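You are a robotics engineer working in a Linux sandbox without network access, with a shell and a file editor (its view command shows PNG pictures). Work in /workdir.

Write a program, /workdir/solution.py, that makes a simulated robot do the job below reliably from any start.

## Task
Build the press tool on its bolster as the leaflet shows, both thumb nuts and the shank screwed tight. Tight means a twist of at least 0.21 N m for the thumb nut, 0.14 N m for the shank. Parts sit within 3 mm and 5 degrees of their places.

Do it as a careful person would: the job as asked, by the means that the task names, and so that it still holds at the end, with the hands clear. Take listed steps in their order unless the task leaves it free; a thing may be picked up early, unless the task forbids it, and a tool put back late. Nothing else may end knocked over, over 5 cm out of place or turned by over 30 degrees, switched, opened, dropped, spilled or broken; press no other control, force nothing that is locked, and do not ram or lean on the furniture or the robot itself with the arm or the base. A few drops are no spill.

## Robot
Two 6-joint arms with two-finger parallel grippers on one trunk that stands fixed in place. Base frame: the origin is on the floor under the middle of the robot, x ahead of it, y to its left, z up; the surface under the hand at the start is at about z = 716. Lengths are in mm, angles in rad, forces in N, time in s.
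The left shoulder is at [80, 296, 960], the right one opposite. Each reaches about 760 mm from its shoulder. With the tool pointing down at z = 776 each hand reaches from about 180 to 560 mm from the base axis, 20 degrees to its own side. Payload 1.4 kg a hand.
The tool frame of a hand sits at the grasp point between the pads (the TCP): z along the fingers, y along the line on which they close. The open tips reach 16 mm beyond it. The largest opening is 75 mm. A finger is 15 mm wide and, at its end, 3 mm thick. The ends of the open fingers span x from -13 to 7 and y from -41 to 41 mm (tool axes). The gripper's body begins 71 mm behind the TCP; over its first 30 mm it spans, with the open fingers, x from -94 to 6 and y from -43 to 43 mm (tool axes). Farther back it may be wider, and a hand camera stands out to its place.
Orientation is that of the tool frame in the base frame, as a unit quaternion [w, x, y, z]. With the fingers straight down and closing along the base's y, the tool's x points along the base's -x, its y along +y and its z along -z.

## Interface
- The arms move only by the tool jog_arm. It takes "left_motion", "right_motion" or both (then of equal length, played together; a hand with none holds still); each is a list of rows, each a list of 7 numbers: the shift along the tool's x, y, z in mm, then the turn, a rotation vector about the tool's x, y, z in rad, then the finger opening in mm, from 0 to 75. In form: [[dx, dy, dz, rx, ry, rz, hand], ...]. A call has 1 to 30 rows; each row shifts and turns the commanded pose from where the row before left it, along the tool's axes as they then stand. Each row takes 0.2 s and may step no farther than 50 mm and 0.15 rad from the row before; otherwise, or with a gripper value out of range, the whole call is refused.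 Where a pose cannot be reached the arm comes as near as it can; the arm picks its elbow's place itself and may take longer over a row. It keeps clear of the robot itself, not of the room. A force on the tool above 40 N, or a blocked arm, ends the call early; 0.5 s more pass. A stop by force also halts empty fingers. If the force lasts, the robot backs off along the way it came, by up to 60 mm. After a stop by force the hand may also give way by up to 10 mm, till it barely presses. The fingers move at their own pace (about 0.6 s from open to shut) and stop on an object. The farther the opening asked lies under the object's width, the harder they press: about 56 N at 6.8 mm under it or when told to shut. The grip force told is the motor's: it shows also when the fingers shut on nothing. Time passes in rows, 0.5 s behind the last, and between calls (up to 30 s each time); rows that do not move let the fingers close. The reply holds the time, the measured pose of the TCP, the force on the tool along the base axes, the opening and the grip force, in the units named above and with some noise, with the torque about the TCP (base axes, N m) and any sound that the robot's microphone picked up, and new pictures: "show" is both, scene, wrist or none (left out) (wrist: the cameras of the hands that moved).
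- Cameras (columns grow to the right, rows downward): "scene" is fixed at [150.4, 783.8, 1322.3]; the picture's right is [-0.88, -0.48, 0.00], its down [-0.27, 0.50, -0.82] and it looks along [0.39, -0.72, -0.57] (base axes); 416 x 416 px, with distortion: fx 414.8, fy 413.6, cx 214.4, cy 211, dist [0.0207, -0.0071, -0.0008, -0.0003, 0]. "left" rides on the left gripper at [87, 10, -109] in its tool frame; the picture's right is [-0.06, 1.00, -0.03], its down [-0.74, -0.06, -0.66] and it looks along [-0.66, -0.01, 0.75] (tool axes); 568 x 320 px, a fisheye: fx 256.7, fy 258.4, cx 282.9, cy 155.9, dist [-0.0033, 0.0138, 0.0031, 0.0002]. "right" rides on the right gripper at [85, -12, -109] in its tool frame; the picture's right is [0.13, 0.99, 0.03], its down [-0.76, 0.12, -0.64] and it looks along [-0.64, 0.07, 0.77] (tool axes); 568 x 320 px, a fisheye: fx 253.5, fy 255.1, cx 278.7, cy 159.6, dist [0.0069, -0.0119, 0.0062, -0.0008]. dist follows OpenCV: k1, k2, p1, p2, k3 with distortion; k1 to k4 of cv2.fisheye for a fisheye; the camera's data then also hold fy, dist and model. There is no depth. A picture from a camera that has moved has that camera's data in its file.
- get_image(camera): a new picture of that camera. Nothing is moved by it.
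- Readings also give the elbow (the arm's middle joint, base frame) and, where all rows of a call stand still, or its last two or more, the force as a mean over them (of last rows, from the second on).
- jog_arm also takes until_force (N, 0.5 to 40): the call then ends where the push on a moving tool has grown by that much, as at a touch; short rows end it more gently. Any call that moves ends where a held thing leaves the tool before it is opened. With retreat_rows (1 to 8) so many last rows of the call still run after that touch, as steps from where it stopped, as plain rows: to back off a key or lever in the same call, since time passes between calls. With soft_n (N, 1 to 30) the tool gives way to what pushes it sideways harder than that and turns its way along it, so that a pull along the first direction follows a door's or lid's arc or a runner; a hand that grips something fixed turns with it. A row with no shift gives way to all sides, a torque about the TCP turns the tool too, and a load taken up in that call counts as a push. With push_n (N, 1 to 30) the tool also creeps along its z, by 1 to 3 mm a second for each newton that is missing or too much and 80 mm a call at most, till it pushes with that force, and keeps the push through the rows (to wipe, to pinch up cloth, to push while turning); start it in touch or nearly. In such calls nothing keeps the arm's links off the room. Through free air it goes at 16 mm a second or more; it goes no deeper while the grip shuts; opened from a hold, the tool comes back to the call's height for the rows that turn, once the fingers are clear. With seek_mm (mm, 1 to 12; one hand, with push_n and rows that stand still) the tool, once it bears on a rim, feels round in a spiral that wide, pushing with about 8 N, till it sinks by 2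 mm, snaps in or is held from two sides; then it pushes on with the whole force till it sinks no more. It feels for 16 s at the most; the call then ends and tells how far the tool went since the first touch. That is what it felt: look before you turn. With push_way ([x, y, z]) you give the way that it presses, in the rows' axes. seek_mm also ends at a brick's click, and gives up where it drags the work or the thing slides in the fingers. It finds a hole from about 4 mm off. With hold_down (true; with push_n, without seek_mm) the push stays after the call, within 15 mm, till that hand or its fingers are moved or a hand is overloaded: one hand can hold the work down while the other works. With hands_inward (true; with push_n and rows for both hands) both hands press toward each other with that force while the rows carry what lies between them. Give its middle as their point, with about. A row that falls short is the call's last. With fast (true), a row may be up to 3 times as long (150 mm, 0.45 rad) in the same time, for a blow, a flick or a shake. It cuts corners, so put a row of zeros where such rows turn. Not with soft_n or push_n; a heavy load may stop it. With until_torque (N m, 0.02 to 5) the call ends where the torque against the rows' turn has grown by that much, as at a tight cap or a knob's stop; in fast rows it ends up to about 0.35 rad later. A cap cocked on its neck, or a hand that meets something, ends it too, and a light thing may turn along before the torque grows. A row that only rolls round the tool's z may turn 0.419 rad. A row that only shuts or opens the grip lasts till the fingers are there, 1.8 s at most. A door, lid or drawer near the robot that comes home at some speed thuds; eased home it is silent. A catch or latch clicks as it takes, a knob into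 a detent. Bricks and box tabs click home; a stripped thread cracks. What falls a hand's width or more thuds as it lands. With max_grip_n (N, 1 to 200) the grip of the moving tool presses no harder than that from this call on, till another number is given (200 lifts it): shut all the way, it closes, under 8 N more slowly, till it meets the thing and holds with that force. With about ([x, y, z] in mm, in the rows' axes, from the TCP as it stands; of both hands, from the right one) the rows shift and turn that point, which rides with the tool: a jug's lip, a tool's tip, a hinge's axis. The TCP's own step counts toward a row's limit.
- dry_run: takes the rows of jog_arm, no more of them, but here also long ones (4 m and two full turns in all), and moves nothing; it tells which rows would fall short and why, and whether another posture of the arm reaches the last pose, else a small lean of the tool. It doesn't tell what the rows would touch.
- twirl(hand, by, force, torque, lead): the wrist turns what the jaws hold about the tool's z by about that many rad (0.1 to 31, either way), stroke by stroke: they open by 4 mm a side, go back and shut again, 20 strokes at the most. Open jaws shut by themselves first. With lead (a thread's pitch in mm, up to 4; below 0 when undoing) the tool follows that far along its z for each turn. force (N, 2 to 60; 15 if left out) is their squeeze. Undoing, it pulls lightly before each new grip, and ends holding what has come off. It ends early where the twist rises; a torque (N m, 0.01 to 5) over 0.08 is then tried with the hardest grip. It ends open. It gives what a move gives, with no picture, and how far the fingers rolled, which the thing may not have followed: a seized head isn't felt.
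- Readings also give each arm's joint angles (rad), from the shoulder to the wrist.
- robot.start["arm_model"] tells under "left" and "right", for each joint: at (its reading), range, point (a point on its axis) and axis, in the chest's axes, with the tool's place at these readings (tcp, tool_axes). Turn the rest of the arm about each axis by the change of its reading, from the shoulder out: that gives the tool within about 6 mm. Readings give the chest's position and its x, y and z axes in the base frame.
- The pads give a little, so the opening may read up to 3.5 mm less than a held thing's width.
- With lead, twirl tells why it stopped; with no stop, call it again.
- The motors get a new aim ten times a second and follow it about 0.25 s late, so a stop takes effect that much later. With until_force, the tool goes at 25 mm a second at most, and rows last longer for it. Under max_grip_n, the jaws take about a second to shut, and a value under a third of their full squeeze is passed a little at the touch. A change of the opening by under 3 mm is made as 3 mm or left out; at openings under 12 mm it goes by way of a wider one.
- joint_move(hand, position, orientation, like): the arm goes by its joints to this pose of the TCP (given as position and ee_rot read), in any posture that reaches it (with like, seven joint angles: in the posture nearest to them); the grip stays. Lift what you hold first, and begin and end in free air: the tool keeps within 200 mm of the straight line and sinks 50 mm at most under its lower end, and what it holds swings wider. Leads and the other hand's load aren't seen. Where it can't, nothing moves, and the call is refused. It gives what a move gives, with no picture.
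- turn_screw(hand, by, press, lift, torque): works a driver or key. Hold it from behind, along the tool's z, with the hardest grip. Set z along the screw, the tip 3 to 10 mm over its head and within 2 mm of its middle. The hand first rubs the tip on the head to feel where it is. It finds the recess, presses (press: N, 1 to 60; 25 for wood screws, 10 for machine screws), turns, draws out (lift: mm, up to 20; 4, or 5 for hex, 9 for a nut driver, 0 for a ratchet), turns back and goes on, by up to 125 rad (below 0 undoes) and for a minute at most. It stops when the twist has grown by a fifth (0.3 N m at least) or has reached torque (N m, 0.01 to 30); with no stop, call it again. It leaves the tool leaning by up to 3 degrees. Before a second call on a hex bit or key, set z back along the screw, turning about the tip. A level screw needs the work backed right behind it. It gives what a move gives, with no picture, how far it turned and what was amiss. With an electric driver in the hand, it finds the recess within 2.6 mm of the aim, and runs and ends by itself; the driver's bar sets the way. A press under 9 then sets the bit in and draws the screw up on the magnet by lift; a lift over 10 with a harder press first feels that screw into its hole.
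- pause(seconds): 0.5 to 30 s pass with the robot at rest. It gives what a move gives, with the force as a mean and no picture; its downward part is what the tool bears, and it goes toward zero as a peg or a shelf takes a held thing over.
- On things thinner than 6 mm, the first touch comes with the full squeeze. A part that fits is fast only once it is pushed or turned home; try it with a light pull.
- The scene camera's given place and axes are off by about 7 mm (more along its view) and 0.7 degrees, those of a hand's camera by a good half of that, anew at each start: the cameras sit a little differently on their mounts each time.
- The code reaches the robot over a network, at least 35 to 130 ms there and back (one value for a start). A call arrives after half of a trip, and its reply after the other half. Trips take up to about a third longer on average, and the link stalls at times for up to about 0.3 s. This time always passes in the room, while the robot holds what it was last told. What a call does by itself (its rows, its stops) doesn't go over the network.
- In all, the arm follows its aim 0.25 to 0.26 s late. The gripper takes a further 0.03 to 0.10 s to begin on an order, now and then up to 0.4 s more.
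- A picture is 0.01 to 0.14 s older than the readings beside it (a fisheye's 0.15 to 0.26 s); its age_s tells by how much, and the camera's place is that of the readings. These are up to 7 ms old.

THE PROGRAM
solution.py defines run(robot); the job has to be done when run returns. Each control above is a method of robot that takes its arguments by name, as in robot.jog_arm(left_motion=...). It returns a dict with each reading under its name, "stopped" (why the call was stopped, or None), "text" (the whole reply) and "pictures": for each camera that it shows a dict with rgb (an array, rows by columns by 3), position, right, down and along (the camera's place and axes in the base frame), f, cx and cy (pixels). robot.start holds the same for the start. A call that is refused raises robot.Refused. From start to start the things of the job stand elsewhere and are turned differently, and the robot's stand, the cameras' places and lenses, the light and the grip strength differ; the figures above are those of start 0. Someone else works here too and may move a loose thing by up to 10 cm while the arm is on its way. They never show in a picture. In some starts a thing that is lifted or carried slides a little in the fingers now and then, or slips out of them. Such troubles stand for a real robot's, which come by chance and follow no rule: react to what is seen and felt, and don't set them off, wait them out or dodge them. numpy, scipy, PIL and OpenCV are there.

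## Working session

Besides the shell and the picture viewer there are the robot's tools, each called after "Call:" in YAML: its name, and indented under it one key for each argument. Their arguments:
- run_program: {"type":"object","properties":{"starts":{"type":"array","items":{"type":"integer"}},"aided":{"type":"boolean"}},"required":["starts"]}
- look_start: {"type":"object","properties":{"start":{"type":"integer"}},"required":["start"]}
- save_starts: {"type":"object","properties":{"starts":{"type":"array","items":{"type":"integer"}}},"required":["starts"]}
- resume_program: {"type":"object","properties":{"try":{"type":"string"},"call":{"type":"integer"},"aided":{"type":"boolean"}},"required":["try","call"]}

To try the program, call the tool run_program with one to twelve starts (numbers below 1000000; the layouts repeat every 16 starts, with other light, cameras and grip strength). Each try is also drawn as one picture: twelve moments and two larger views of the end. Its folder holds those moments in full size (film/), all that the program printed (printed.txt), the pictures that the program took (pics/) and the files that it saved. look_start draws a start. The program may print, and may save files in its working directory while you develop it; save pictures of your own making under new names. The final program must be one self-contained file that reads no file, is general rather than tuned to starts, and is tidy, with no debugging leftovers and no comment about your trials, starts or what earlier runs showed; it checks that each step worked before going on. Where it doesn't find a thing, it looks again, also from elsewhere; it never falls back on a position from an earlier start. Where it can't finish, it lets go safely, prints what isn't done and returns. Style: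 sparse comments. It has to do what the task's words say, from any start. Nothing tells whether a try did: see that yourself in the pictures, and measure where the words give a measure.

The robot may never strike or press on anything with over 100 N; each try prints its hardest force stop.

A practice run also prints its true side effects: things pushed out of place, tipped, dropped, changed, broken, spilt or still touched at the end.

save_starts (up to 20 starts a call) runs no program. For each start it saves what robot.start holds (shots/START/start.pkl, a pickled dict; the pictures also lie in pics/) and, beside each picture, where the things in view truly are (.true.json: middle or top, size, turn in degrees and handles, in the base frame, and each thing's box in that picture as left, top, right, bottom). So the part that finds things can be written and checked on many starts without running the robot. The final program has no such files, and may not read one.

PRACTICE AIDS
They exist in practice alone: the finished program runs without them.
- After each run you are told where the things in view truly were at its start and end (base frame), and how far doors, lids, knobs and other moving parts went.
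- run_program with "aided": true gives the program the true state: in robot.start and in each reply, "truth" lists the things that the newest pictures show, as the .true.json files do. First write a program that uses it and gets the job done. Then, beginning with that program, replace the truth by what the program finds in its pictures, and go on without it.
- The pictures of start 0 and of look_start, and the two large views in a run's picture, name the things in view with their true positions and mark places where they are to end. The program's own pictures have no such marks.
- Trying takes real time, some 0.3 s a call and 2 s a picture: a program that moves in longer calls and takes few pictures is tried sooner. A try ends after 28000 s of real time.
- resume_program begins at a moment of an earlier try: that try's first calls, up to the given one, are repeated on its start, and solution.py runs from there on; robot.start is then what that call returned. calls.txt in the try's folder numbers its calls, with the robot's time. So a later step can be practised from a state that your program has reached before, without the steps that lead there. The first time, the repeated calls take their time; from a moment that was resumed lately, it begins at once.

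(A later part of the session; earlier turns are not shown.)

```bash
cd /workdir && cat src/f_bench.py src/d_calib.py
```

```text
# ---------------------------------------------------------------- what is on the bench

CELL = 3.0
CELLS = np.dstack(np.meshgrid(np.arange(90, 870, CELL), np.arange(-690, 690, CELL), [0], indexing="ij"))
ON_BENCH = [2, 2, 0, 0, 0, 0.06]
ANYHOW = [2, 2, 2, 0.08, 0.08, 0.08]
LEANS = [(0, 0), (1, 0), (0.5, 0.2), (0.5, -0.2), (0.9, 0.4), (0.9, -0.4)]  # share of a ledge's height, and slope
LYING_TURNS = np.add.outer([0, np.pi], np.linspace(-0.5, 0.5, 11)).ravel()
LEAFLET_LEAN = 0.44


def cells_of(points):
    return tuple(((points - CELLS[0, 0])[..., :2] / CELL).round().astype(int).clip(0, np.array(CELLS.shape[:2]) - 1).T)


def poll(shots, colour, points):
    """The share of the pictures that show a colour at each point."""
    votes, voices = 0.0, 0.03
    for shot in shots:
        pixels, rays = shot.pixels(points), shot.eye - points
        weight = shot.sample(pixels, shot.open_pixels) * (norm(rays) < 620) * abs(rays[..., 2]) * 250 ** 2 / norm(rays) ** 3
        votes, voices = votes + weight * shot.shows(colour, pixels), voices + weight
    return (votes / voices).astype(np.float32)


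def best_yaws(yaws, merit):
    """For each cell, the highest merit over the yaws, and the yaw that has it."""
    best, chosen = -np.inf, 0.0
    for yaw in yaws:
        merits = merit(yaw)
        best, chosen = np.maximum(merits, best), np.where(merits > best, yaw, chosen)
    return best, chosen


def likeness(part, shots, yaws, ground=CELLS):
    """For each cell, how far the colours suggest that the part lies there, and at which of the yaws."""
    def merit(yaw):
        inner, outer = part.coloured(around @ rot(yaw * Z))[0], abs(shadow.distance(around @ rot(yaw * Z)) - 11) < 4
        return cv2.filter2D(votes, -1, inner / max(inner.sum(), 1) - outer / outer.sum())

    steps = np.arange(-int(norm(part.skin[:, :2]).max() / CELL) - 5, 0) * CELL
    steps = np.concatenate([steps, [0], -steps[::-1]])
    around = corners(steps, steps, [0]).reshape(len(steps), -1, 3)
    votes = poll(shots, part.cue, ground + part.coloured(around)[1] * Z)
    shadow = Solid(np.vstack([part.solids[0].points * [1, 1, 0] + z * Z for z in (-1, 1)]))
    return best_yaws(yaws, merit)


def peaks(heights, count, least):
    heights = blur(heights.astype(np.float32), 0.6)
    rows, cols = np.nonzero((heights == cv2.dilate(heights, np.ones((9, 9)))) & (heights > least))
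    return sorted(zip(rows, cols), key=lambda cell: -heights[cell])[:count]


def nearest_views(shots, point, count=6):
    framing = [shot for shot in shots if shot.sees(point + 15 * spokes(4)).any() and norm(shot.eye - point) < 620]
    return sorted(framing, key=lambda shot: norm(shot.eye - point))[:count]


class Bench:
    """The knots, the leaflet and the parts, as far as they are known."""

    def __init__(self, shots):
        self.marks = calibrate(shots)
        self.parts, self.built, self.missed = [], [], []
        self.resize(0.97)
        self.leaflet = self.find_leaflet(shots)
        patches = ndimage.label(ndimage.binary_opening(poll(shots, "wood", CELLS) > 0.5, np.ones((7, 7))))[0]
        wood = cv2.findNonZero((patches == 1 + np.bincount(patches.ravel())[1:].argmax()).astype(np.uint8))
        top = cv2.fillConvexPoly(np.zeros(patches.shape, np.uint8), cv2.convexHull(wood), 1)
        self.margin = ndimage.distance_transform_edt(top) * CELL
        plates = [part for name in list(KINDS)[:5] for _, part in self.candidates(name, shots)[:1]]
        fits = [fit_pose([part], nearest_views(shots, part.centre, 8), [], ON_BENCH + [0.04], reaches=(4, 3, 2, 1.5, 1.5))
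                for part in plates]
        self.resize(self.size * (1 + np.median([x[6] for x, share in fits if share > 0.7] or [0])))

    def resize(self, size):
        self.size = size
        self.shapes = {name: Shape(kind, size) for name, kind in KINDS.items()}

    def new(self, name, T):
        return Part(name, self.shapes[name], T)

    def named(self, name):
        return [part for part in self.parts if part.name == name]

    def missing(self):
        return [name for name, kind in KINDS.items() if len(self.named(name)) < kind.count]

    def only(self, parts):
        bench = copy.copy(self)
        bench.parts = parts
        return bench

    def loose(self, part):
        return self.group(part)[0].name not in ("bolster", "rack")

    def forget(self, part):
        self.parts.remove(part)
        self.missed.append(part)

    def doubts(self, part):
        """How often such a part has been missed at this place."""
        return sum(p.name == part.name and norm(p.centre - part.centre) < 6 for p in self.missed)

    def find_leaflet(self, shots):
        """A wedge behind the straight edge where bench wood meets leaning paper."""
        paper, wood = poll(shots, "grey", CELLS), poll(shots, "wood", CELLS)
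        shape = Shape(Kind(1, "grey", [(40, 330, 0, 2)], [], []), 1.0).solids[0]
        steps = np.arange(-60, 61) * CELL
        around = corners(steps, steps, [1]).reshape(len(steps), -1, 3)
        best = -1.0, None
        for yaw in np.arange(-0.6, 0.6, 0.025):
            behind, before = (shape.distance(around @ rot(yaw * Z) + d * X) < 0 for d in (-20, 20))
            merit = (cv2.filter2D(paper - wood, -1, behind / behind.sum(), borderType=cv2.BORDER_CONSTANT)
                     + cv2.filter2D(wood, -1, before / before.sum(), borderType=cv2.BORDER_CONSTANT)) - CELLS[..., 0] / 2000
            if merit.max() > best[0]:
                best = merit.max(), frame(CELLS.reshape(-1, 3)[merit.argmax()], rot(yaw * Z))
        face = best[1] @ frame(R=rot(LEAFLET_LEAN * Y))
        across = np.arange(-360, 361, CELL)
        strip = carry(face, corners([0], across, range(6, 40, 3))).reshape(len(across), -1, 3)
        gain = np.cumsum((poll(shots, "grey", strip) - poll(shots, "wood", strip) * 0.7 - 0.1).mean(1))
        ends = across[gain[across < -165].argmin()] - 8, across[across > 165][gain[across > 165].argmax()] + 8
        return Solid(np.vstack([carry(face, corners([-3], ends, (0, 340))), carry(best[1], corners([190], ends, [0]))]))

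    def evidence(self, part, views):
        """How surely pictures show the part where it is thought to be; None if it is out of sight."""
        others = [p for p in self.parts if p is not part]
        grid = corners(*(np.linspace(a.min(), a.max(), 12)[1:-1] for a in part.solids[0].points.T[:2]), [0])
        on_top, level = part.coloured(grid)
        spots, votes = grid[on_top] + level * Z, []
        for view in views:
            seen = view.sees(spots, [solid for p in others for solid in p.solids])
            if seen.sum() > 0.4 * len(seen):
                votes.append(view.shows(part.colour, view.pixels(spots[seen])[None]).mean())
        return best_shift([part], views, others, 0)[0] * min(1.0, 0.3 + np.mean(votes)) if votes else None

    def settle(self, parts, views, radius, turns=(0,), ledge=0.0):
        """Moves parts as one to where they show best, within radius, by one of the turns, and maybe onto a ledge."""
        others, centre = [p for p in self.parts if p not in parts], parts[0].solids[0].centre
        steps = 32 * np.arange(-(radius // 32), radius // 32 + 1)
        motions = [nudged(np.eye(4), jump, turn * Z, centre)
                   @ nudged(np.eye(4), lift * ledge * Z, slope * cross(Z, parts[0].T[:3, 2]), centre)
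                   for jump in corners(steps, steps, [0]) for turn in turns for lift, slope in (LEANS if ledge else LEANS[:1])]
        tried = [best_shift([p.at(motion @ p.T) for p in parts], views, others, min(radius, 16)) for motion in motions]
        ranked = [frame(tried[k][1]) @ motions[k] for k in np.argsort([-merit for merit, _ in tried])]
        move_all(parts, next((m for m in ranked if not ledge or self.vacant(parts[0].at(m @ parts[0].T))), ranked[0]))
        return fit_pose(parts, views, others, ANYHOW if ledge else ON_BENCH, frame(parts[0].centre))[1]

    def group(self, part):
        """The part with all that moves along with it, the carrier first."""
        racks = [[rack] + [p for p in self.parts if p.shape.round and rack.distance(p.T[:3, 3]) < 0]
                 for rack in self.named("rack")]
        return next(list(parts) for parts in (self.built, *racks, [part]) if part in parts)

    def align(self, shot, parts, spread):
        """Moves the shot so that it shows the parts where they are thought to be; returns how well they fit."""
        before = parts[0].T
        _, share = DEV.fit = fit_pose(parts, [shot], self.parts, spread)
        motion = before @ inv(parts[0].T)
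        move_all(parts, motion)
        if share > 0.4:
            shot.move(motion)
        note("  align", len(parts), DEV.fit[0][:6] * [1, 1, 1, 1e3, 1e3, 1e3], share)
        return share

    def register(self, shot, slack=1.0):
        """Finds where a picture was taken from, by the knots and the large parts around."""
        count = locate(shot, self.marks, slack)
        note("  look", count, shot.wobble * [1, 1, 1, 1e3, 1e3, 1e3])
        large = [p for p in self.parts if not p.shape.round and p not in (shot.arm.held, shot.arm.partner.held)
                 and norm(p.centre - shot.eye) < 400 and shot.sees(p.skin).mean() > 0.15]
        if large:
            large.sort(key=lambda p: norm(p.centre - shot.tool[:3, 3]))
            if self.align(shot, large, WOBBLE * (1 if count >= 5 else 2)) < 0.6 and count < 6:
                merit, shift = best_shift(large, [shot], self.parts, 16)
                note("!! coarse", merit, shift)
                if merit > 0.25:
                    shot.move(frame(-shift))
                    self.align(shot, large, 4 * WOBBLE)
        return shot

    def ground(self):
        """The cells, raised onto the plates and the rack."""
        ground = CELLS.copy()
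        for block in (part.solids[0] for part in self.parts if not part.shape.round):
            under = block.distance(CELLS + block.centre[2] * Z) < 0
            ground[under, 2] = ground[under, 2].clip(block.points[:, 2].max())
        return ground

    def holes(self, shape):
        """(rack, pose against it, depth) for the rack's empty holes in which such a part can stand."""
        for rack in self.named("rack") * shape.round:
            for x, y, diameter, floor, top in rack.shape.bores:
                *_, width, _, length = shape.rounds[-1]
                depth = min(length, top - floor)
                pose = frame([x, y, top - depth])
                if 1 < diameter - width < 3 and all(norm(p.centre[:2] - (rack.T @ pose)[:2, 3]) > 15 for p in self.parts):
                    yield rack, pose, depth

    def candidates(self, name, shots, any_face=False, area=True):
        """(evidence, part) for the places in an area of cells where such a part may lie, the likeliest first."""
        shape, ground, found = self.shapes[name], self.ground(), []
        for face, odds in zip((1, 0, 2) if name == "shank" else (0, 1, 2), (1.0, 0.9, 0.8)[:3 if any_face else 1]):
            rest = shape.rests[face]
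            on_end = abs(rest[2, 2]) > 0.9
            yaws = [0.0] if shape.round and on_end else np.arange(0, np.pi * (2 - on_end), 0.2 if shape.round else 0.06)
            turns = [0] if len(yaws) == 1 else [-0.03, 0, 0.03] if on_end else LYING_TURNS
            heights, chosen = likeness(self.new(name, rest), shots, yaws, ground if shape.round else CELLS)
            heights *= (self.margin > 4) & area
            for cell in peaks(heights, 5 + 7 * (len(yaws) == 1), 0.15):
                part = self.new(name, frame(CELLS[cell], rot(chosen[cell] * Z)) @ rest)
                views = nearest_views(shots, part.centre)
                ledge = ground[..., 2][cells_of(part.skin)].max() * shape.round
                if views and self.vacant(part.at(nudged(part.T, ledge * Z)), 6):
                    self.settle([part], views, 6, turns, ledge)
                    weight = (1 if on_end else heights[cell] / heights.max()) * odds * 0.7 ** self.doubts(part)
                    found.append((weight * (self.evidence(part, views) or 0.0), part))
        places = [(rack.T @ pose, 2.5) for rack, pose, _ in self.holes(shape) if any_face]
        for T, weight in places + [(p.T, 1.5) for p in self.missed[-1:] if p.name == name and p.skin[:, 2].min() > 2]:
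            part = self.new(name, T)
            views = nearest_views(shots, part.centre)
            fit_pose([part], views, self.parts, [0.7, 0.7, 0, 0.03, 0.03, 0])
            found.append((weight * 0.7 ** self.doubts(part) * (self.evidence(part, views) or 0.0), part))
        return sorted(found, key=lambda entry: -entry[0])

    def vacant(self, part, overlap=2.5):
        hosts = [rack for rack, pose, _ in self.holes(part.shape) if norm(offset(rack.T @ pose, part.T)[:3]) < 4]
        hosts += self.built * self.doubts(part)
        return self.leaflet.distance(part.centre) > 0 and all(part.gap_to(p) > -overlap for p in self.parts if p not in hosts)

    def find_rack(self, shots):
        """The rack shows by the bright tops of the pins that stand in it."""
        slots = [(name, np.array([x, -RACK_ROW, RACK_FLOOR]) * self.size) for name, x in RACK_SLOTS]
        tops = {name: cv2.dilate(likeness(self.new(name, frame(p * Z)), shots, [0.0])[0], np.ones((3, 3)))
                for name, p in slots[1:3]}
        heights, chosen = best_yaws(np.arange(0, 2 * np.pi, 0.04), lambda yaw: sum(
            np.roll(tops[name].clip(0, 0.6), -(rot(yaw * Z) @ p / CELL).round().astype(int)[:2], (0, 1)) for name, p in slots))
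        for cell in peaks(heights * (self.margin > 35), 12, 0.5):
            T = frame(CELLS[cell], rot(chosen[cell] * Z))
            parts = [self.new("rack", T)] + [self.new(name, T @ frame(p)) for name, p in slots]
            if self.settle(parts, nearest_views(shots, T[:3, 3] + 40 * Z, 8), 6, (-0.04, 0, 0.04)) > 0.55:
                self.parts += parts
                return

    def find(self, shots, least, any_face, area=True):
        """Adds the missing parts for which the shots give at least this much evidence."""
        if "rack" in self.missing():
            self.find_rack(shots)
        for large in (True, False):
            views = [shot.without(self.parts) for shot in shots]
            found = [entry for name in self.missing() if name != "rack" and self.shapes[name].round != large
                     for entry in self.candidates(name, views, any_face, area)]
            for evidence, part in sorted(found, key=lambda entry: -entry[0]):
                note("cand", part.name, round(evidence, 2), part.centre.round(), evidence > least and part.name in self.missing() and self.vacant(part), self.vacant(part))
                if evidence > least and part.name in self.missing() and self.vacant(part):
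                    self.parts.append(part)


# ---------------------------------------------------------------- calibration on the bench's knots

PLAN_CORNER, PLAN_SHAPE = np.array([60, -700]), (840, 1440)
WOBBLE = np.array([0.6, 0.6, 0.5, 0.002, 0.002, 0.002])  # what the arm's model leaves unexplained


def find_knots(view):
    """Pixels of small dark spots with plain wood all round."""
    rgb, valid = view.plan(PLAN_CORNER, PLAN_SHAPE)
    log = np.log(rgb + 6)
    light = log[..., :2].mean(-1)
    smooth, warmth = blur(light, 1.8), blur(log[..., 0] - log[..., 2], 2)
    spot = blur(light, 4.5) - smooth
    valid = cv2.erode(valid.astype(np.uint8), np.ones((23, 23)), borderValue=0) > 0
    rows, cols = np.nonzero((spot == cv2.dilate(spot, np.ones((9, 9)))) & (spot > 0.014) & (spot < 0.25) & valid)
    ring = (9 * spokes(24)).round().astype(int)
    found = []
    for i, j in zip(rows, cols):
        around = i + ring[:, 0], j + ring[:, 1]
        ray = np.array([*(PLAN_CORNER + [i, j]), 0]) - view.eye
        if (np.ptp(smooth[around]) > min(0.3, 7 * spot[i, j]) or smooth[around].min() < smooth[i, j] + 0.015
                or warmth[around].min() < 0.12 or np.ptp(warmth[around]) > 0.2
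                or norm(ray) > 560 or -ray[2] < 0.4 * norm(ray)):
            continue
        s = spot[i - 1:i + 2, j - 1:j + 2]
        twist = (s[0, 2] + s[2, 0] - s[0, 0] - s[2, 2]) / 4
        bend = np.array([[2 * s[1, 1] - s[0, 1] - s[2, 1], twist], [twist, 2 * s[1, 1] - s[1, 0] - s[1, 2]]])
        weak, strong = np.linalg.eigvalsh(bend)
        if weak > strong / 4.5:
            shift = solve(bend, [s[2, 1] - s[0, 1], s[1, 2] - s[1, 0]]) / 2
            found.append([*(PLAN_CORNER + [i, j] + shift), 0])
    return view.pixels(np.array(found).reshape(-1, 3))


def match_spots(a, b):
    """Index pairs of the spots that two roughly aligned plans have in common."""
    i, j = np.nonzero(norm(a[:, None] - b) < 55)
    if len(i) < 8:
        return []
    best = []
    for angle, scale in itertools.product(np.linspace(-0.13, 0.13, 11), np.linspace(0.91, 1.09, 7)):
        shifts = b[j] - scale * (a[i] - a[i].mean(0)) @ rot(angle * Z)[:2, :2]
        agree = max(cKDTree(shifts).query_ball_point(shifts, 3.5), key=len)
        best = max(best, agree, key=len)
    i, j = i[best], j[best]
    for tolerance in (4, 3, 2, 1.5):
        H = cv2.findHomography(a[i], b[j], cv2.RANSAC, tolerance)[0] if len(i) >= 7 else None
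        if H is None:
            return []
        miss, nearest = cKDTree(b).query(cv2.perspectiveTransform(a[None], H)[0])
        i = np.flatnonzero(miss < tolerance)
        j = nearest[i]
    return list(zip(i, j)) if len(i) >= 10 else []


class Shot(View):
    """A hand camera's picture with the arm's state when it was taken."""

    def __init__(self, picture, arm, q, lead, gap, other_hand=()):
        super().__init__(picture, None, white=arm.white)
        self.arm, self.q, self.lead, self.gap, self.other_hand = arm, q, lead, gap, list(other_hand)
        self.wobble = arm.bias.copy()
        self.settle()

    @cached_property
    def knots(self):
        return find_knots(self)

    def settle(self):
        T, self.slopes = self.arm.true_pose(self.q, self.lead, slopes=True)
        self.tool = nudged(T, self.wobble[:3], self.wobble[3:])
        self.T = self.tool @ self.arm.mount
        self.blockers = [solid.at(self.tool) for solid in self.arm.hand(self.gap)] + self.other_hand

    def move(self, motion):
        self.wobble = offset(self.arm.true_pose(self.q, self.lead, slopes=True)[0], motion @ self.tool)
        self.arm.bias = self.wobble.copy()
        self.settle()

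    def sightings(self, which, marks, width):
        """Weighted pixel misses of knots, and their slopes by the tool's pose and by the marks."""
        marks = np.column_stack([marks, np.zeros(len(marks))])
        pixels = self.pixels(marks)
        miss = self.knots[which] - pixels
        weight = (3 / (1 + (norm(miss) / width) ** 2))[:, None]
        by_mark = np.stack([(self.pixels(marks + 0.01 * e) - pixels) * 100 * weight for e in np.eye(3)], -1)
        by_pose = np.concatenate([-by_mark, cross(by_mark, (marks - self.tool[:3, 3])[:, None])], -1)
        return (miss * weight).ravel(), by_pose.reshape(-1, 6), by_mark[..., :2]


def adjust(shots, links, rounds, width):
    """Bundle adjustment of the arms' errors and the linked knots; returns the knots' places."""
    arms = list(dict.fromkeys(shot.arm for shot in shots))
    places = np.vstack([shot.on_level(shot.knots)[:, :2] for shot in shots])
    graph = sparse.coo_matrix((np.ones(len(links)), np.array(links).T), (len(places),) * 2)
    label = connected_components(graph, directed=False)[1]
    kept = np.flatnonzero(np.bincount(label) >= 2)
    marks = np.array([np.median(places[label == k], 0) for k in kept])
    labels = np.split(label, np.cumsum([len(shot.knots) for shot in shots])[:-1])
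    n = ERROR_MEAN.size
    spread = np.concatenate([ERROR_SPREAD.ravel()] * len(arms) + [WOBBLE] * len(shots) + [np.full(marks.size, 50)])
    first_shot, first_mark = n * len(arms), len(spread) - marks.size
    for narrow in np.geomspace(width, 0.6, rounds):
        state = np.concatenate([(arm.error - ERROR_MEAN).ravel() for arm in arms]
                               + [shot.wobble for shot in shots] + [np.zeros(marks.size)])
        H, g = np.diag(spread ** -2), -state / spread ** 2
        for k, (shot, seen) in enumerate(zip(shots, labels)):
            which = np.flatnonzero(np.isin(seen, kept))
            index = np.searchsorted(kept, seen[which])
            miss, by_pose, by_mark = shot.sightings(which, marks[index], narrow)
            J = np.zeros((len(miss), len(spread)))
            J[:, n * arms.index(shot.arm):][:, :n] = by_pose @ shot.slopes
            J[:, first_shot + 6 * k:][:, :6] = by_pose
            for row, m in enumerate(index):
                J[2 * row:2 * row + 2, first_mark + 2 * m:][:, :2] = by_mark[row]
            H, g = H + J.T @ J, g + J.T @ miss
        step = solve(H, g)
        marks += step[first_mark:].reshape(-1, 2)
        for k, arm in enumerate(arms):
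            arm.error += step[n * k:][:n].reshape(-1, 6)
        for k, shot in enumerate(shots):
            shot.wobble += step[first_shot + 6 * k:][:6]
            shot.settle()
    covariance = inv(H[:first_mark, :first_mark])
    for k, arm in enumerate(arms):
        arm.error_cov = covariance[n * k:, n * k:][:n, :n]
    return marks


def calibrate(shots):
    """Calibrates the arms on their pictures; returns the map of knots."""
    first = np.cumsum([0] + [len(shot.knots) for shot in shots])
    places = [shot.on_level(shot.knots)[:, :2].copy() for shot in shots]
    links = [(first[a] + i, first[b] + j) for a in range(len(shots)) for b in range(a)
             for i, j in match_spots(places[a], places[b])]
    if len(links) < 30:
        raise Trouble("the bench shows too few marks to calibrate on")
    adjust(shots, links, 12, 25)
    places = [shot.on_level(shot.knots)[:, :2].copy() for shot in shots]
    links += [(first[a] + i, first[b] + j) for a in range(len(shots)) for b in range(a)
              if shots[a].arm is not shots[b].arm for i, j in match_spots(places[a], places[b])]
    marks = adjust(shots, links, 8, 25)
    for radius in (3, 2, 1.5):
        tree = cKDTree(np.vstack([shot.on_level(shot.knots) for shot in shots]))
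        marks = adjust(shots, sorted(tree.query_pairs(radius)), 4, radius)
    return marks


def locate(shot, marks, slack=1.0):
    """Refines a shot's pose on the map of knots; unless slack is raised, its arm's model learns from it."""
    arm = shot.arm
    own = np.diag((WOBBLE * slack) ** 2)
    prior = inv(shot.slopes @ arm.error_cov @ shot.slopes.T + own)
    tree, which = cKDTree(marks), []
    for radius in (7, 5, 3, 2, 1.5, 1.5):
        gap, nearest = tree.query(shot.on_level(shot.knots)[:, :2])
        which = np.flatnonzero(gap < radius)
        miss, J, _ = shot.sightings(which, marks[nearest[which]], 0.4 * radius)
        shot.wobble += solve(J.T @ J + prior, J.T @ miss - prior @ shot.wobble)
        shot.settle()
    if slack == 1 and len(which) >= 6:
        gain = arm.error_cov @ shot.slopes.T @ prior
        learnt = gain @ shot.wobble
        arm.error += learnt.reshape(-1, 6)
        arm.error_cov = arm.error_cov - gain @ (inv(prior) - inv(J.T @ J + prior)) @ gain.T
        shot.wobble -= shot.slopes @ learnt
    arm.bias = shot.wobble.copy()
    return len(which)
```

```bash
cd /workdir && cat src/j_screw.py src/k_job.py src/z_dev.py
```

```text
# ---------------------------------------------------------------- screwing

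class Screwing:
    """Turns a part on the thread that it stands on, in strokes of the hand about the part's axis."""

    def __init__(self, bench, arms, part, start, thread):
        self.bench, self.part, self.thread = bench, part, thread
        self.length, self.opening = thread.length * bench.size, part.shape.width + 12
        self.seat = Seat(start.pose @ frame(-self.length * Z), start.body, [self.length + max(start.mouths)])
        self.height = (part.T - self.seat.T)[2, 3]
        sweeps = [(self.sweep(arm, poses), arm, pitch) for arm in arms
                  for pitch, poses in zip(PITCHES, square_grasps(part.shape, self.seat.T)) if 0.15 < pitch < 0.9]
        self.tools, self.arm, _ = max(sweeps, key=lambda sweep: len(sweep[0]) - 12 * sweep[2] - 99 * (len(sweep[0]) < 3))
        note("SWEEP", len(self.tools), self.arm.side, _)
        if len(self.tools) < 3:
            raise Failure(f"no hand can turn the {part.name}")

    def sweep(self, arm, poses):
        """The longest clockwise run of the tool poses round the part that the arm can go through."""
        free = [arm.leeway(q) > 0.25 and abs(q[5]) < 1.6 and arm.leeway(arm.postures(nudged(T, 50 * Z))) > 0
                and clearance(self.bench, arm, T, self.opening, self.part, self.seat.T) > 1
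                for q, T in zip(arm.postures(poses), poses)]
        runs = [list(run) for ok, run in itertools.groupby(range(23, -25, -1), free.__getitem__) if ok]
        return inv(self.seat.T) @ poses[max(runs, key=len, default=[])]

    def pose(self, tool, above=0.0):
        return nudged(self.seat.T, (max(self.height, 0) + above) * Z) @ tool

    def measure(self):
        self.height = height_left(self.bench, self.arm, self.part, self.seat, 0.12)

    def approach(self):
        arm, first = self.arm, self.tools[0]
        make_room(self.bench, arm)
        arm.opening = self.opening
        travel(self.bench, arm, self.pose(first, 40))
        self.measure()
        arm.reach(self.pose(first, 35), (2.5, 2.5, 5), tries=3, turn=0.1)
        arm.follow(arm.line(self.pose(first, 35), self.pose(first, 2), 6))

    def run_down(self, goal):
        """Screws the part on until it stands that high above its seat, or sits on it."""
        advance, squeeze = self.thread.pitch * self.bench.size * (len(self.tools) - 1) / 24, 12
        self.approach()
        while self.height > goal + advance / 2:
            before, count = self.height, int(min(self.height - goal, 2.7) / advance + 0.5)
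            for _ in range(count):
                self.stroke(self.tools, squeeze, 3.0 * (self.height > self.length - 2))
                self.height -= advance
            self.part.put(nudged(self.seat.T, (before + self.height) / 2 * Z))
            self.measure()
            if before - self.height < 0.3 * count * advance:
                if self.height < 2:
                    break
                if squeeze > 30:
                    raise Trouble(f"the {self.part.name} does not take the thread")
                squeeze += 8
                self.stroke(self.tools[::-1], squeeze, 3.0)
        withdraw(self.arm, 40)

    def path(self, tools):
        """Opens the hand and brings it to the first of these poses; returns the joint angles for all."""
        path = [self.arm.solve(self.pose(tool)) for tool in tools]
        nearest = norm(np.array(path) - self.arm.q).argmin()
        if nearest or self.arm.opening == 0:
            self.arm.opening = self.opening
            self.arm.follow(path[:max(nearest, 1)][::-1], wait=1, fast=True)
            self.arm.sync()
        self.arm.reach(self.pose(tools[0]), (3, 3, 2), tries=3, turn=0.15)
        return path

    def let_go(self):
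        arm, gap = self.arm, self.arm.gap
        arm.load = 0.0
        arm.ease()
        self.path(self.tools)
        if gap < self.part.shape.width - 4:
            raise Trouble(f"the fingers missed the {self.part.name}")

    def stroke(self, tools, squeeze, push):
        """One turn of the hand with a light grip, which slips once the part is home."""
        arm, path = self.arm, self.path(tools)
        arm.opening, arm.load = 0, -push
        arm.follow(path[1:], wait=1, fast=True, max_grip_n=squeeze)
        note("STROKE", true_of(arm, self.part), self.height, (path[-1] - arm.q) * 1e3, arm.twist, arm.gap, DEV.last[arm.side + "_finger_force"])
        self.let_go()

    def twists(self, tools, opening):
        """Turns the hand in small steps and tells the twist that it feels after each."""
        path = self.path(tools)
        self.arm.grip(opening)
        for a, b in zip(path, path[1:]):
            for q in np.linspace(a, b, 4)[1:]:
                self.arm.follow([q])
                yield self.arm.twist

    def tighten(self):
        """Turns with the full grip until the twist is well over the one asked, against that of an empty turn."""
        skip, asked = max(0, len(self.tools) - 5) // 2, self.thread.twist
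        self.tools = self.tools[skip:skip + 5]
        self.approach()
        idle, reached = ndimage.median_filter(list(self.twists(self.tools, self.opening)), 3, mode="mirror"), 0.0
        note("IDLE", (idle * 100).round())
        for _ in range(14):
            felt, before = [0.0, 0.0], reached
            for twist, friction in zip(self.twists(self.tools, 0), idle):
                felt.append(twist - friction)
                reached = max(np.mean(felt[-3:]), np.mean(felt[-2:]) - 0.04, felt[-1] - 0.15)
                if reached > asked + 0.13:
                    break
            note("TIGHT", self.part.name, true_of(self.arm, self.part), (np.array(felt[2:]) * 100).round(), self.arm.gap, DEV.last[self.arm.side + "_finger_force"])
            self.let_go()
            if reached > asked + 0.13 or asked + 0.05 < reached < before + 0.03:
                withdraw(self.arm, 40)
                return
        raise Trouble(f"the {self.part.name} does not get tight")


# ---------------------------------------------------------------- the job

# Tool poses of the left hand for the survey: x, y, z, yaw, tilt, side lean. The right hand mirrors them.
SURVEY = [(250, 420, 165, 0.3, -0.5, 0), (260, 230, 165, -0.2, -0.5, 0.15), (270, 40, 155, -0.1, -0.45, -0.1),
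          (390, 0, 155, -1.4, -0.05, 0.1), (470, 70, 155, 0.4, 0, -0.1), (400, 170, 180, -0.4, -0.2, 0),
          (390, 330, 155, 0.9, -0.2, 0.2), (270, 560, 160, 1.0, -0.3, 0), (380, 480, 165, 0, -0.2, -0.1),
          (480, 520, 160, 0.7, 0.2, 0), (510, 400, 155, -0.7, -0.05, 0), (520, 220, 155, 0.1, 0.1, 0.1),
          (470, 50, 160, -0.5, 0.15, 0), (380, 120, 160, 0.8, 0, 0)]

# Rounds of a search: turn of the hand, first and last of the survey's poses, radius searched, evidence asked.
SEARCHES = [(0, 0, 4, 150, 0.32), (0, 4, 10, 280, 0.28), (0, 10, None, np.inf, 0.22), (0.6, 0, None, np.inf, 0.14)]

# The leaflet's steps: the plate that gives the place, places along it, levels of the seat and of the openings,
# free slide, push, whether to stir, and the thread (length, pitch, twist in N m) that takes it on from there.
Thread = namedtuple("Thread", "length pitch twist")
Step = namedtuple("Step", "name base places level mouths slack force stir thread", defaults=[False, None])
STEPS = [Step("dowel", "bolster", (-DOWEL_X, DOWEL_X), 4, [22], 0, 18),
         Step("die plate", "bolster", (0,), 22, [62], 0, 18),
         Step("spacer", "bolster", (-DOWEL_X, DOWEL_X), 36, [62], 12, 12),
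         Step("stripper plate", "bolster", (0,), 46, [62], 0, 18),
         Step("pillar", "bolster", (-PILLAR_X, PILLAR_X), 4, [22], 0, 18),
         Step("spring", "bolster", (-PILLAR_X, PILLAR_X), 22, [104], 20, 6),
         Step("bush", "bolster", (-PILLAR_X, PILLAR_X), 66, [104], 15, 18),
         Step("punch plate", "bolster", (0,), 72, [104, 88], 0, 18),
         Step("thin punch", "punch plate", (-PUNCH_X, PUNCH_X), -24, [14], 0, 12, True),
         Step("thick punch", "punch plate", (0,), -24, [14], 0, 12, True),
         Step("head plate", "punch plate", (0,), 24, [48, 30], 0, 18),
         Step("thumb nut", "punch plate", (-DOWEL_X, DOWEL_X), 43.5, [48], 0, 6, thread=Thread(7.5, 1.25, 0.21)),
         Step("shank", "head plate", (0,), 8, [12], 0, 6, thread=Thread(6, 1.5, 0.14))]


class Builder:
    def __init__(self, robot):
        self.arms = [Arm(robot, side) for side in ("left", "right")]
        self.arms[0].partner, self.arms[1].partner = self.arms[::-1]
        self.bench, self.stop, self.snags = None, None, 0
        self.tasks = []
        for step in STEPS:
            self.tasks += [("fit", step, x) for x in step.places]
            self.tasks += [("tighten", step, x) for x in step.places[::-1] + step.places[1:] if step.thread]

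    @property
    def holder(self):
        return next((arm for arm in self.arms if arm.held), None)

    def survey_poses(self, arm, turn=0.0):
        poses = [frame([x, arm.sign * y, z], tool_axes(arm.sign * yaw + turn, tilt, arm.sign * side))
                 for x, y, z, yaw, tilt, side in SURVEY]
        return [T for T in poses if arm.leeway(arm.postures(T)) > 0.03]

    def survey(self):
        """Calibrates both arms and finds the parts."""
        def visit(arm, T, rest):
            try:
                arm.follow([arm.solve(T)], rest)
            except Trouble:
                arm.sync()

        visit(self.arms[1], self.arms[1].parking, 0)
        shots = []
        for arm in self.arms:
            taken, fingers = [], []
            for n, T in enumerate(self.survey_poses(arm)):
                arm.opening = 0
                visit(arm, T, 2)
                taken.append((arm.picture(), arm, arm.q, arm.command - arm.q, 0))
                if n in (1, 5):
                    fingers.append((taken[-1][0], 0))
                    for gap in (75, 35):
                        arm.grip(gap)
                        fingers.append((arm.picture(), arm.gap))
            visit(arm, arm.parking, 0)
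            arm.fit_mount(fingers)
            shots += [Shot(*state) for state in taken]
        self.bench = Bench(shots)
        for least, any_face in ((0.24, False), (0.2, True)):
            self.bench.find(shots, least, any_face)
        self.search("bolster")
        self.bench.built = self.bench.named("bolster")
        note("SURVEY", self.bench.size, self.bench.missing())
        dump("survey", (self, shots))

    def posts(self, near, turn=0.0):
        """(arm, pose) for the free poses of the survey, those with the best view of a place first."""
        def cost(post):
            arm, spots = post[0], carry(inv(post[1]), near + 50 * spokes(6))
            rays = carry(inv(arm.mount), spots)
            hidden = np.any([solid.hides(arm.mount[:3, 3], spots) for solid in arm.hand(0)], 0)
            return np.mean(norm(rays) + 400 * (hidden | (abs(rays[:, :2]) > rays[:, 2:] * [1.4, 0.6]).any(1)))

        free = [(arm, T) for arm in self.arms if not arm.held for T in self.survey_poses(arm, turn)
                if clearance(self.bench, arm, T, 0) > 12]
        return sorted(free, key=cost)

    def tour(self, posts):
        shots = []
        for arm, T in sorted(posts, key=lambda post: (post[0].parked, post[0].side)):
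            make_room(self.bench, arm)
            arm.opening = 0
            try:
                travel(self.bench, arm, T)
                shots.append(look(self.bench, arm))
            except Trouble:
                arm.sync()
        return shots

    def search(self, name):
        """If such a part is missing, looks for it: near where it was last, then all over, then from other sides."""
        bench, shots = self.bench, []
        near = bench.missed[-1].centre * [1, 1, 0] if bench.missed else 450 * X
        for turn, first, last, radius, least in SEARCHES:
            if name in bench.missing():
                area = norm(CELLS - near) < radius
                shots += self.tour(self.posts(near, turn)[first:last])
                for _, part in bench.candidates(name, [shot.without(bench.parts) for shot in shots], True, area)[:1]:
                    shots += self.tour(self.posts(part.centre, -0.5)[:3])
                bench.find(shots, least, True, area)
                note("SEARCH", name, near, len(shots), [(p.centre, p.T[2, 2]) for p in bench.named(name)])
                dump("search", (shots, bench))
        if name in bench.missing():
            raise Failure(f"a {name} is nowhere to be seen")

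    def shoved(self, group):
        """Looks whether the rack or the bolster was moved with all that it carries, and follows it."""
        before = group[0].T
        shots = self.tour(self.posts(group[0].centre)[:4])
        if self.bench.settle(group, shots, 112) > 0.55 and norm((group[0].T - before)[:3, 3]) > 3:
            return True
        move_all(group, before @ inv(group[0].T))
        return False

    def move(self, part, goal):
        """Moves the part one leg toward its goal, or what is in its way aside."""
        bench = self.bench
        if not self.holder:
            note("PLAN", part.name, part.centre)
            stops = next(filter(None, next_moves(bench, self.arms, part, goal)), None)
            if not stops:
                raise Failure(f"no hand can bring the {part.name} to its place")
            if isinstance(stops, Drag):
                return drag(bench, *stops)
            self.stop, self.snags = stops[1], 0
            pick(bench, stops[0])
        arm = self.holder
        if self.stop.square:
            onward = arm.held.name == part.name and self.snags < 2
            stops = plan(bench, self.arms, arm.held, goal) if onward else plan_aside(bench, self.arms, arm.held)
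            self.stop = stops[1] if stops else self.stop
        Hold(bench, arm).put(self.stop)
        if self.stop.seat is goal:
            height_left(bench, arm, self.stop.part, goal, 0.14)

    def fit(self, step, goal):
        """Works on bringing a part into its seat; True once it has been seen there."""
        bench = self.bench
        self.search(step.name)
        part = min(set(bench.named(step.name)) - set(bench.built), key=lambda p: norm((p.T - goal.T)[:3, 3]))
        if self.holder or not goal.holds(part):
            self.move(part, goal)
            return False
        if step.thread:
            # One nut alone would tip the head plate, so the first stops just short of it.
            last = all(p in bench.built or p is part for p in bench.named(step.name))
            Screwing(bench, self.arms, part, goal, step.thread).run_down(-0.4 if last else 0.3)
        elif part.shape.round:
            part.put(goal.T)
        bench.built.append(part)
        return True

    def tighten(self, step, goal):
        part = min(self.bench.named(step.name), key=lambda p: norm((p.T - goal.T)[:3, 3]))
        Screwing(self.bench, self.arms, part, goal, step.thread).tighten()
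        return True

    def recover(self, setback):
        """Frees the hands after a setback, and sees to a part that has gone astray."""
        bench = self.bench
        self.snags += 1
        for arm in self.arms:
            if not arm.synced:
                arm.send([], 4)
                arm.sync()
            if arm.slipped:
                part, seat = arm.held, self.stop.seat
                part.put(arm.pose @ arm.grasp)
                release(arm, part.shape.width + 9)
                if seat.mouths and norm((part.T - seat.T)[:2, 3]) < 12:
                    height_left(bench, arm, part, seat, 0.2)
                else:
                    bench.forget(part)
            elif not arm.held and arm.opening == 0 and arm.gap > 3:
                release(arm, arm.gap + 12)
        if isinstance(setback, Lost):
            part = setback.part
            if (bench.loose(part) or not self.shoved(bench.group(part))) and part not in bench.built:
                bench.forget(part)
        if self.holder:
            make_room(bench, self.holder)

    def persist(self, action):
        """Repeats an action until it tells that it is done."""
        setback = None
        for _ in range(14):
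            try:
                if setback:
                    self.recover(setback)
                    setback = None
                if action():
                    return
            except (Trouble, ValueError, cv2.error) as trouble:
                note("TROUBLE", trouble, "" if isinstance(trouble, Trouble) else traceback.format_exc())
                print(f"Trying again: {trouble}.")
                setback = trouble
        raise Failure("too many tries came to nothing")

    def build(self):
        while self.tasks:
            action, step, x = self.tasks[0]
            dump("state_" + action + "_" + step.name, self)
            self.persist(partial(getattr(self, action), step, self.seat(step, x)))
            self.tasks.pop(0)
        dump("state_end", self)

    def seat(self, step, x):
        size, body = self.bench.size, sorted(self.bench.built, key=lambda p: p.name != step.base)
        mouths = [(mouth - step.level) * size for mouth in step.mouths]
        return Seat(frame(np.array([x, 0, step.level]) * size), body, mouths, step.slack, step.force, step.stir)

    def retire(self):
        """Lets go of what is held, on the bench if it can, and takes the hands away."""
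        with suppress(Trouble):
            self.recover(None)
            if self.holder:
                stops = self.stop.square and plan_aside(self.bench, self.arms, self.holder.held)
                Hold(self.bench, self.holder).put(stops[1] if stops else self.stop)
        for arm in self.arms * 2:
            with suppress(Trouble):
                if arm.held:
                    release(arm, arm.gap + 12)
                park(self.bench, arm)


def run(robot):
    builder = Builder(robot)
    try:
        builder.survey()
        builder.build()
        print("The press tool is built and screwed tight.")
    except (Failure, Trouble, robot.Refused) as reason:
        left = dict.fromkeys(f"{action} {step.name}" for action, step, _ in builder.tasks)
        print(f"Stopped: {reason}. Not done: {', '.join(left)}.")
    if builder.bench:
        builder.retire()
# ---------------------------------------------------------------- development only
import pickle, sys, types, io, base64, zlib, time, traceback
np.set_printoptions(precision=1, suppress=True, linewidth=200)
DEV = types.SimpleNamespace(calls=0, time=0.0, log=None, replies=[], pics=0, cap=10000, began=time.time())


def note(*a):
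    if DEV.log is None:
        DEV.log = open('log.txt', 'w')
    print(f'[{DEV.calls} {DEV.time:.0f}]', *(f'{x:.2f}' if isinstance(x, (float, np.floating)) else x for x in a), file=DEV.log, flush=True)


class Spy:
    def __init__(self, robot):
        self._r, self.start, self.Refused = robot, robot.start, robot.Refused

    def __getattr__(self, name):
        def call(**k):
            if time.time() - DEV.began > DEV.cap:
                raise RuntimeError('wall cap')
            DEV.calls += 1
            o = getattr(self._r, name)(**k)
            DEV.time = o.get('time', DEV.time)
            DEV.last = o if 'left_position' in o else DEV.last
            DEV.replies.append((DEV.calls, name, k, {a: b for a, b in o.items() if a != 'pictures'}))
            odd = [l for l in o['text'].splitlines() if not l.startswith(('time:', 'left_', 'right_', 'chest', 'left joints allow', 'right joints allow', 'stops so far'))]
            if name != 'get_image' and (odd or o.get('stopped')):
                note('!!', name, o.get('stopped'), odd)
            return o
        return call


class Dumper(pickle.Pickler):
    def persistent_id(self, obj):
        if isinstance(obj, Spy):
            return 'robot'
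        if isinstance(obj, type) and globals().get(obj.__name__) is obj and obj.__module__ == Solid.__module__:
            return obj.__name__

    def reducer_override(self, obj):
        if isinstance(obj, View):
            d = {k: v for k, v in obj.__dict__.items() if k not in ('open_pixels', 'colours', 'grain', 'rgb')}
            white = obj.arm.white if hasattr(obj, 'arm') else 1
            d['_png'] = cv2.imencode('.png', (obj.rgb * white).round().clip(0, 255).astype(np.uint8))[1].tobytes(), white
            return object.__new__, (type(obj),), d
        return NotImplemented


def _view_state(self, d):
    png, white = d.pop('_png', (None, None))
    self.__dict__.update(d)
    if png is not None:
        self.rgb = (cv2.imdecode(np.frombuffer(png, np.uint8), 1) / white).astype(np.float32)


View.__setstate__ = _view_state


def dump(name, obj):
    with open(f'{DEV.calls:04d}_{name.replace(" ", "_")}.pkl', 'wb') as f:
        Dumper(f, 4).dump(obj)


def undump(data, robot=None):
    u = pickle.Unpickler(io.BytesIO(data))
    u.persistent_load = lambda k: robot if k == 'robot' else globals()[k]
    return u.load()


def felt(arm):
    return np.array(DEV.last[arm.side + '_ft_force']), np.array(DEV.last[arm.side + '_torque']) * 1e3


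final_run = globals().get('run')


def run(robot):
    robot, t = Spy(robot), time.time()
    DEV.last, DEV.began = robot.start, t
    try:
        (globals().get('experiment') or final_run)(robot)
    except Exception:
        note(traceback.format_exc())
        print("EXC", traceback.format_exc().splitlines()[-1])
    finally:
        note('END wall', time.time() - t)
        pickle.dump(DEV.replies, open('replies.pkl', 'wb'))


def true_of(arm, part):
    if not getattr(DEV, 'aided', 0):
        return ''
    things = arm.robot.get_image(camera=arm.side).get('truth', [])
    things = things if isinstance(things, list) else sum(things.values(), [])
    return [(t['centre'], t['yaw'], t['tilt']) for t in things if part.name in str(t.get('name', t))]
```

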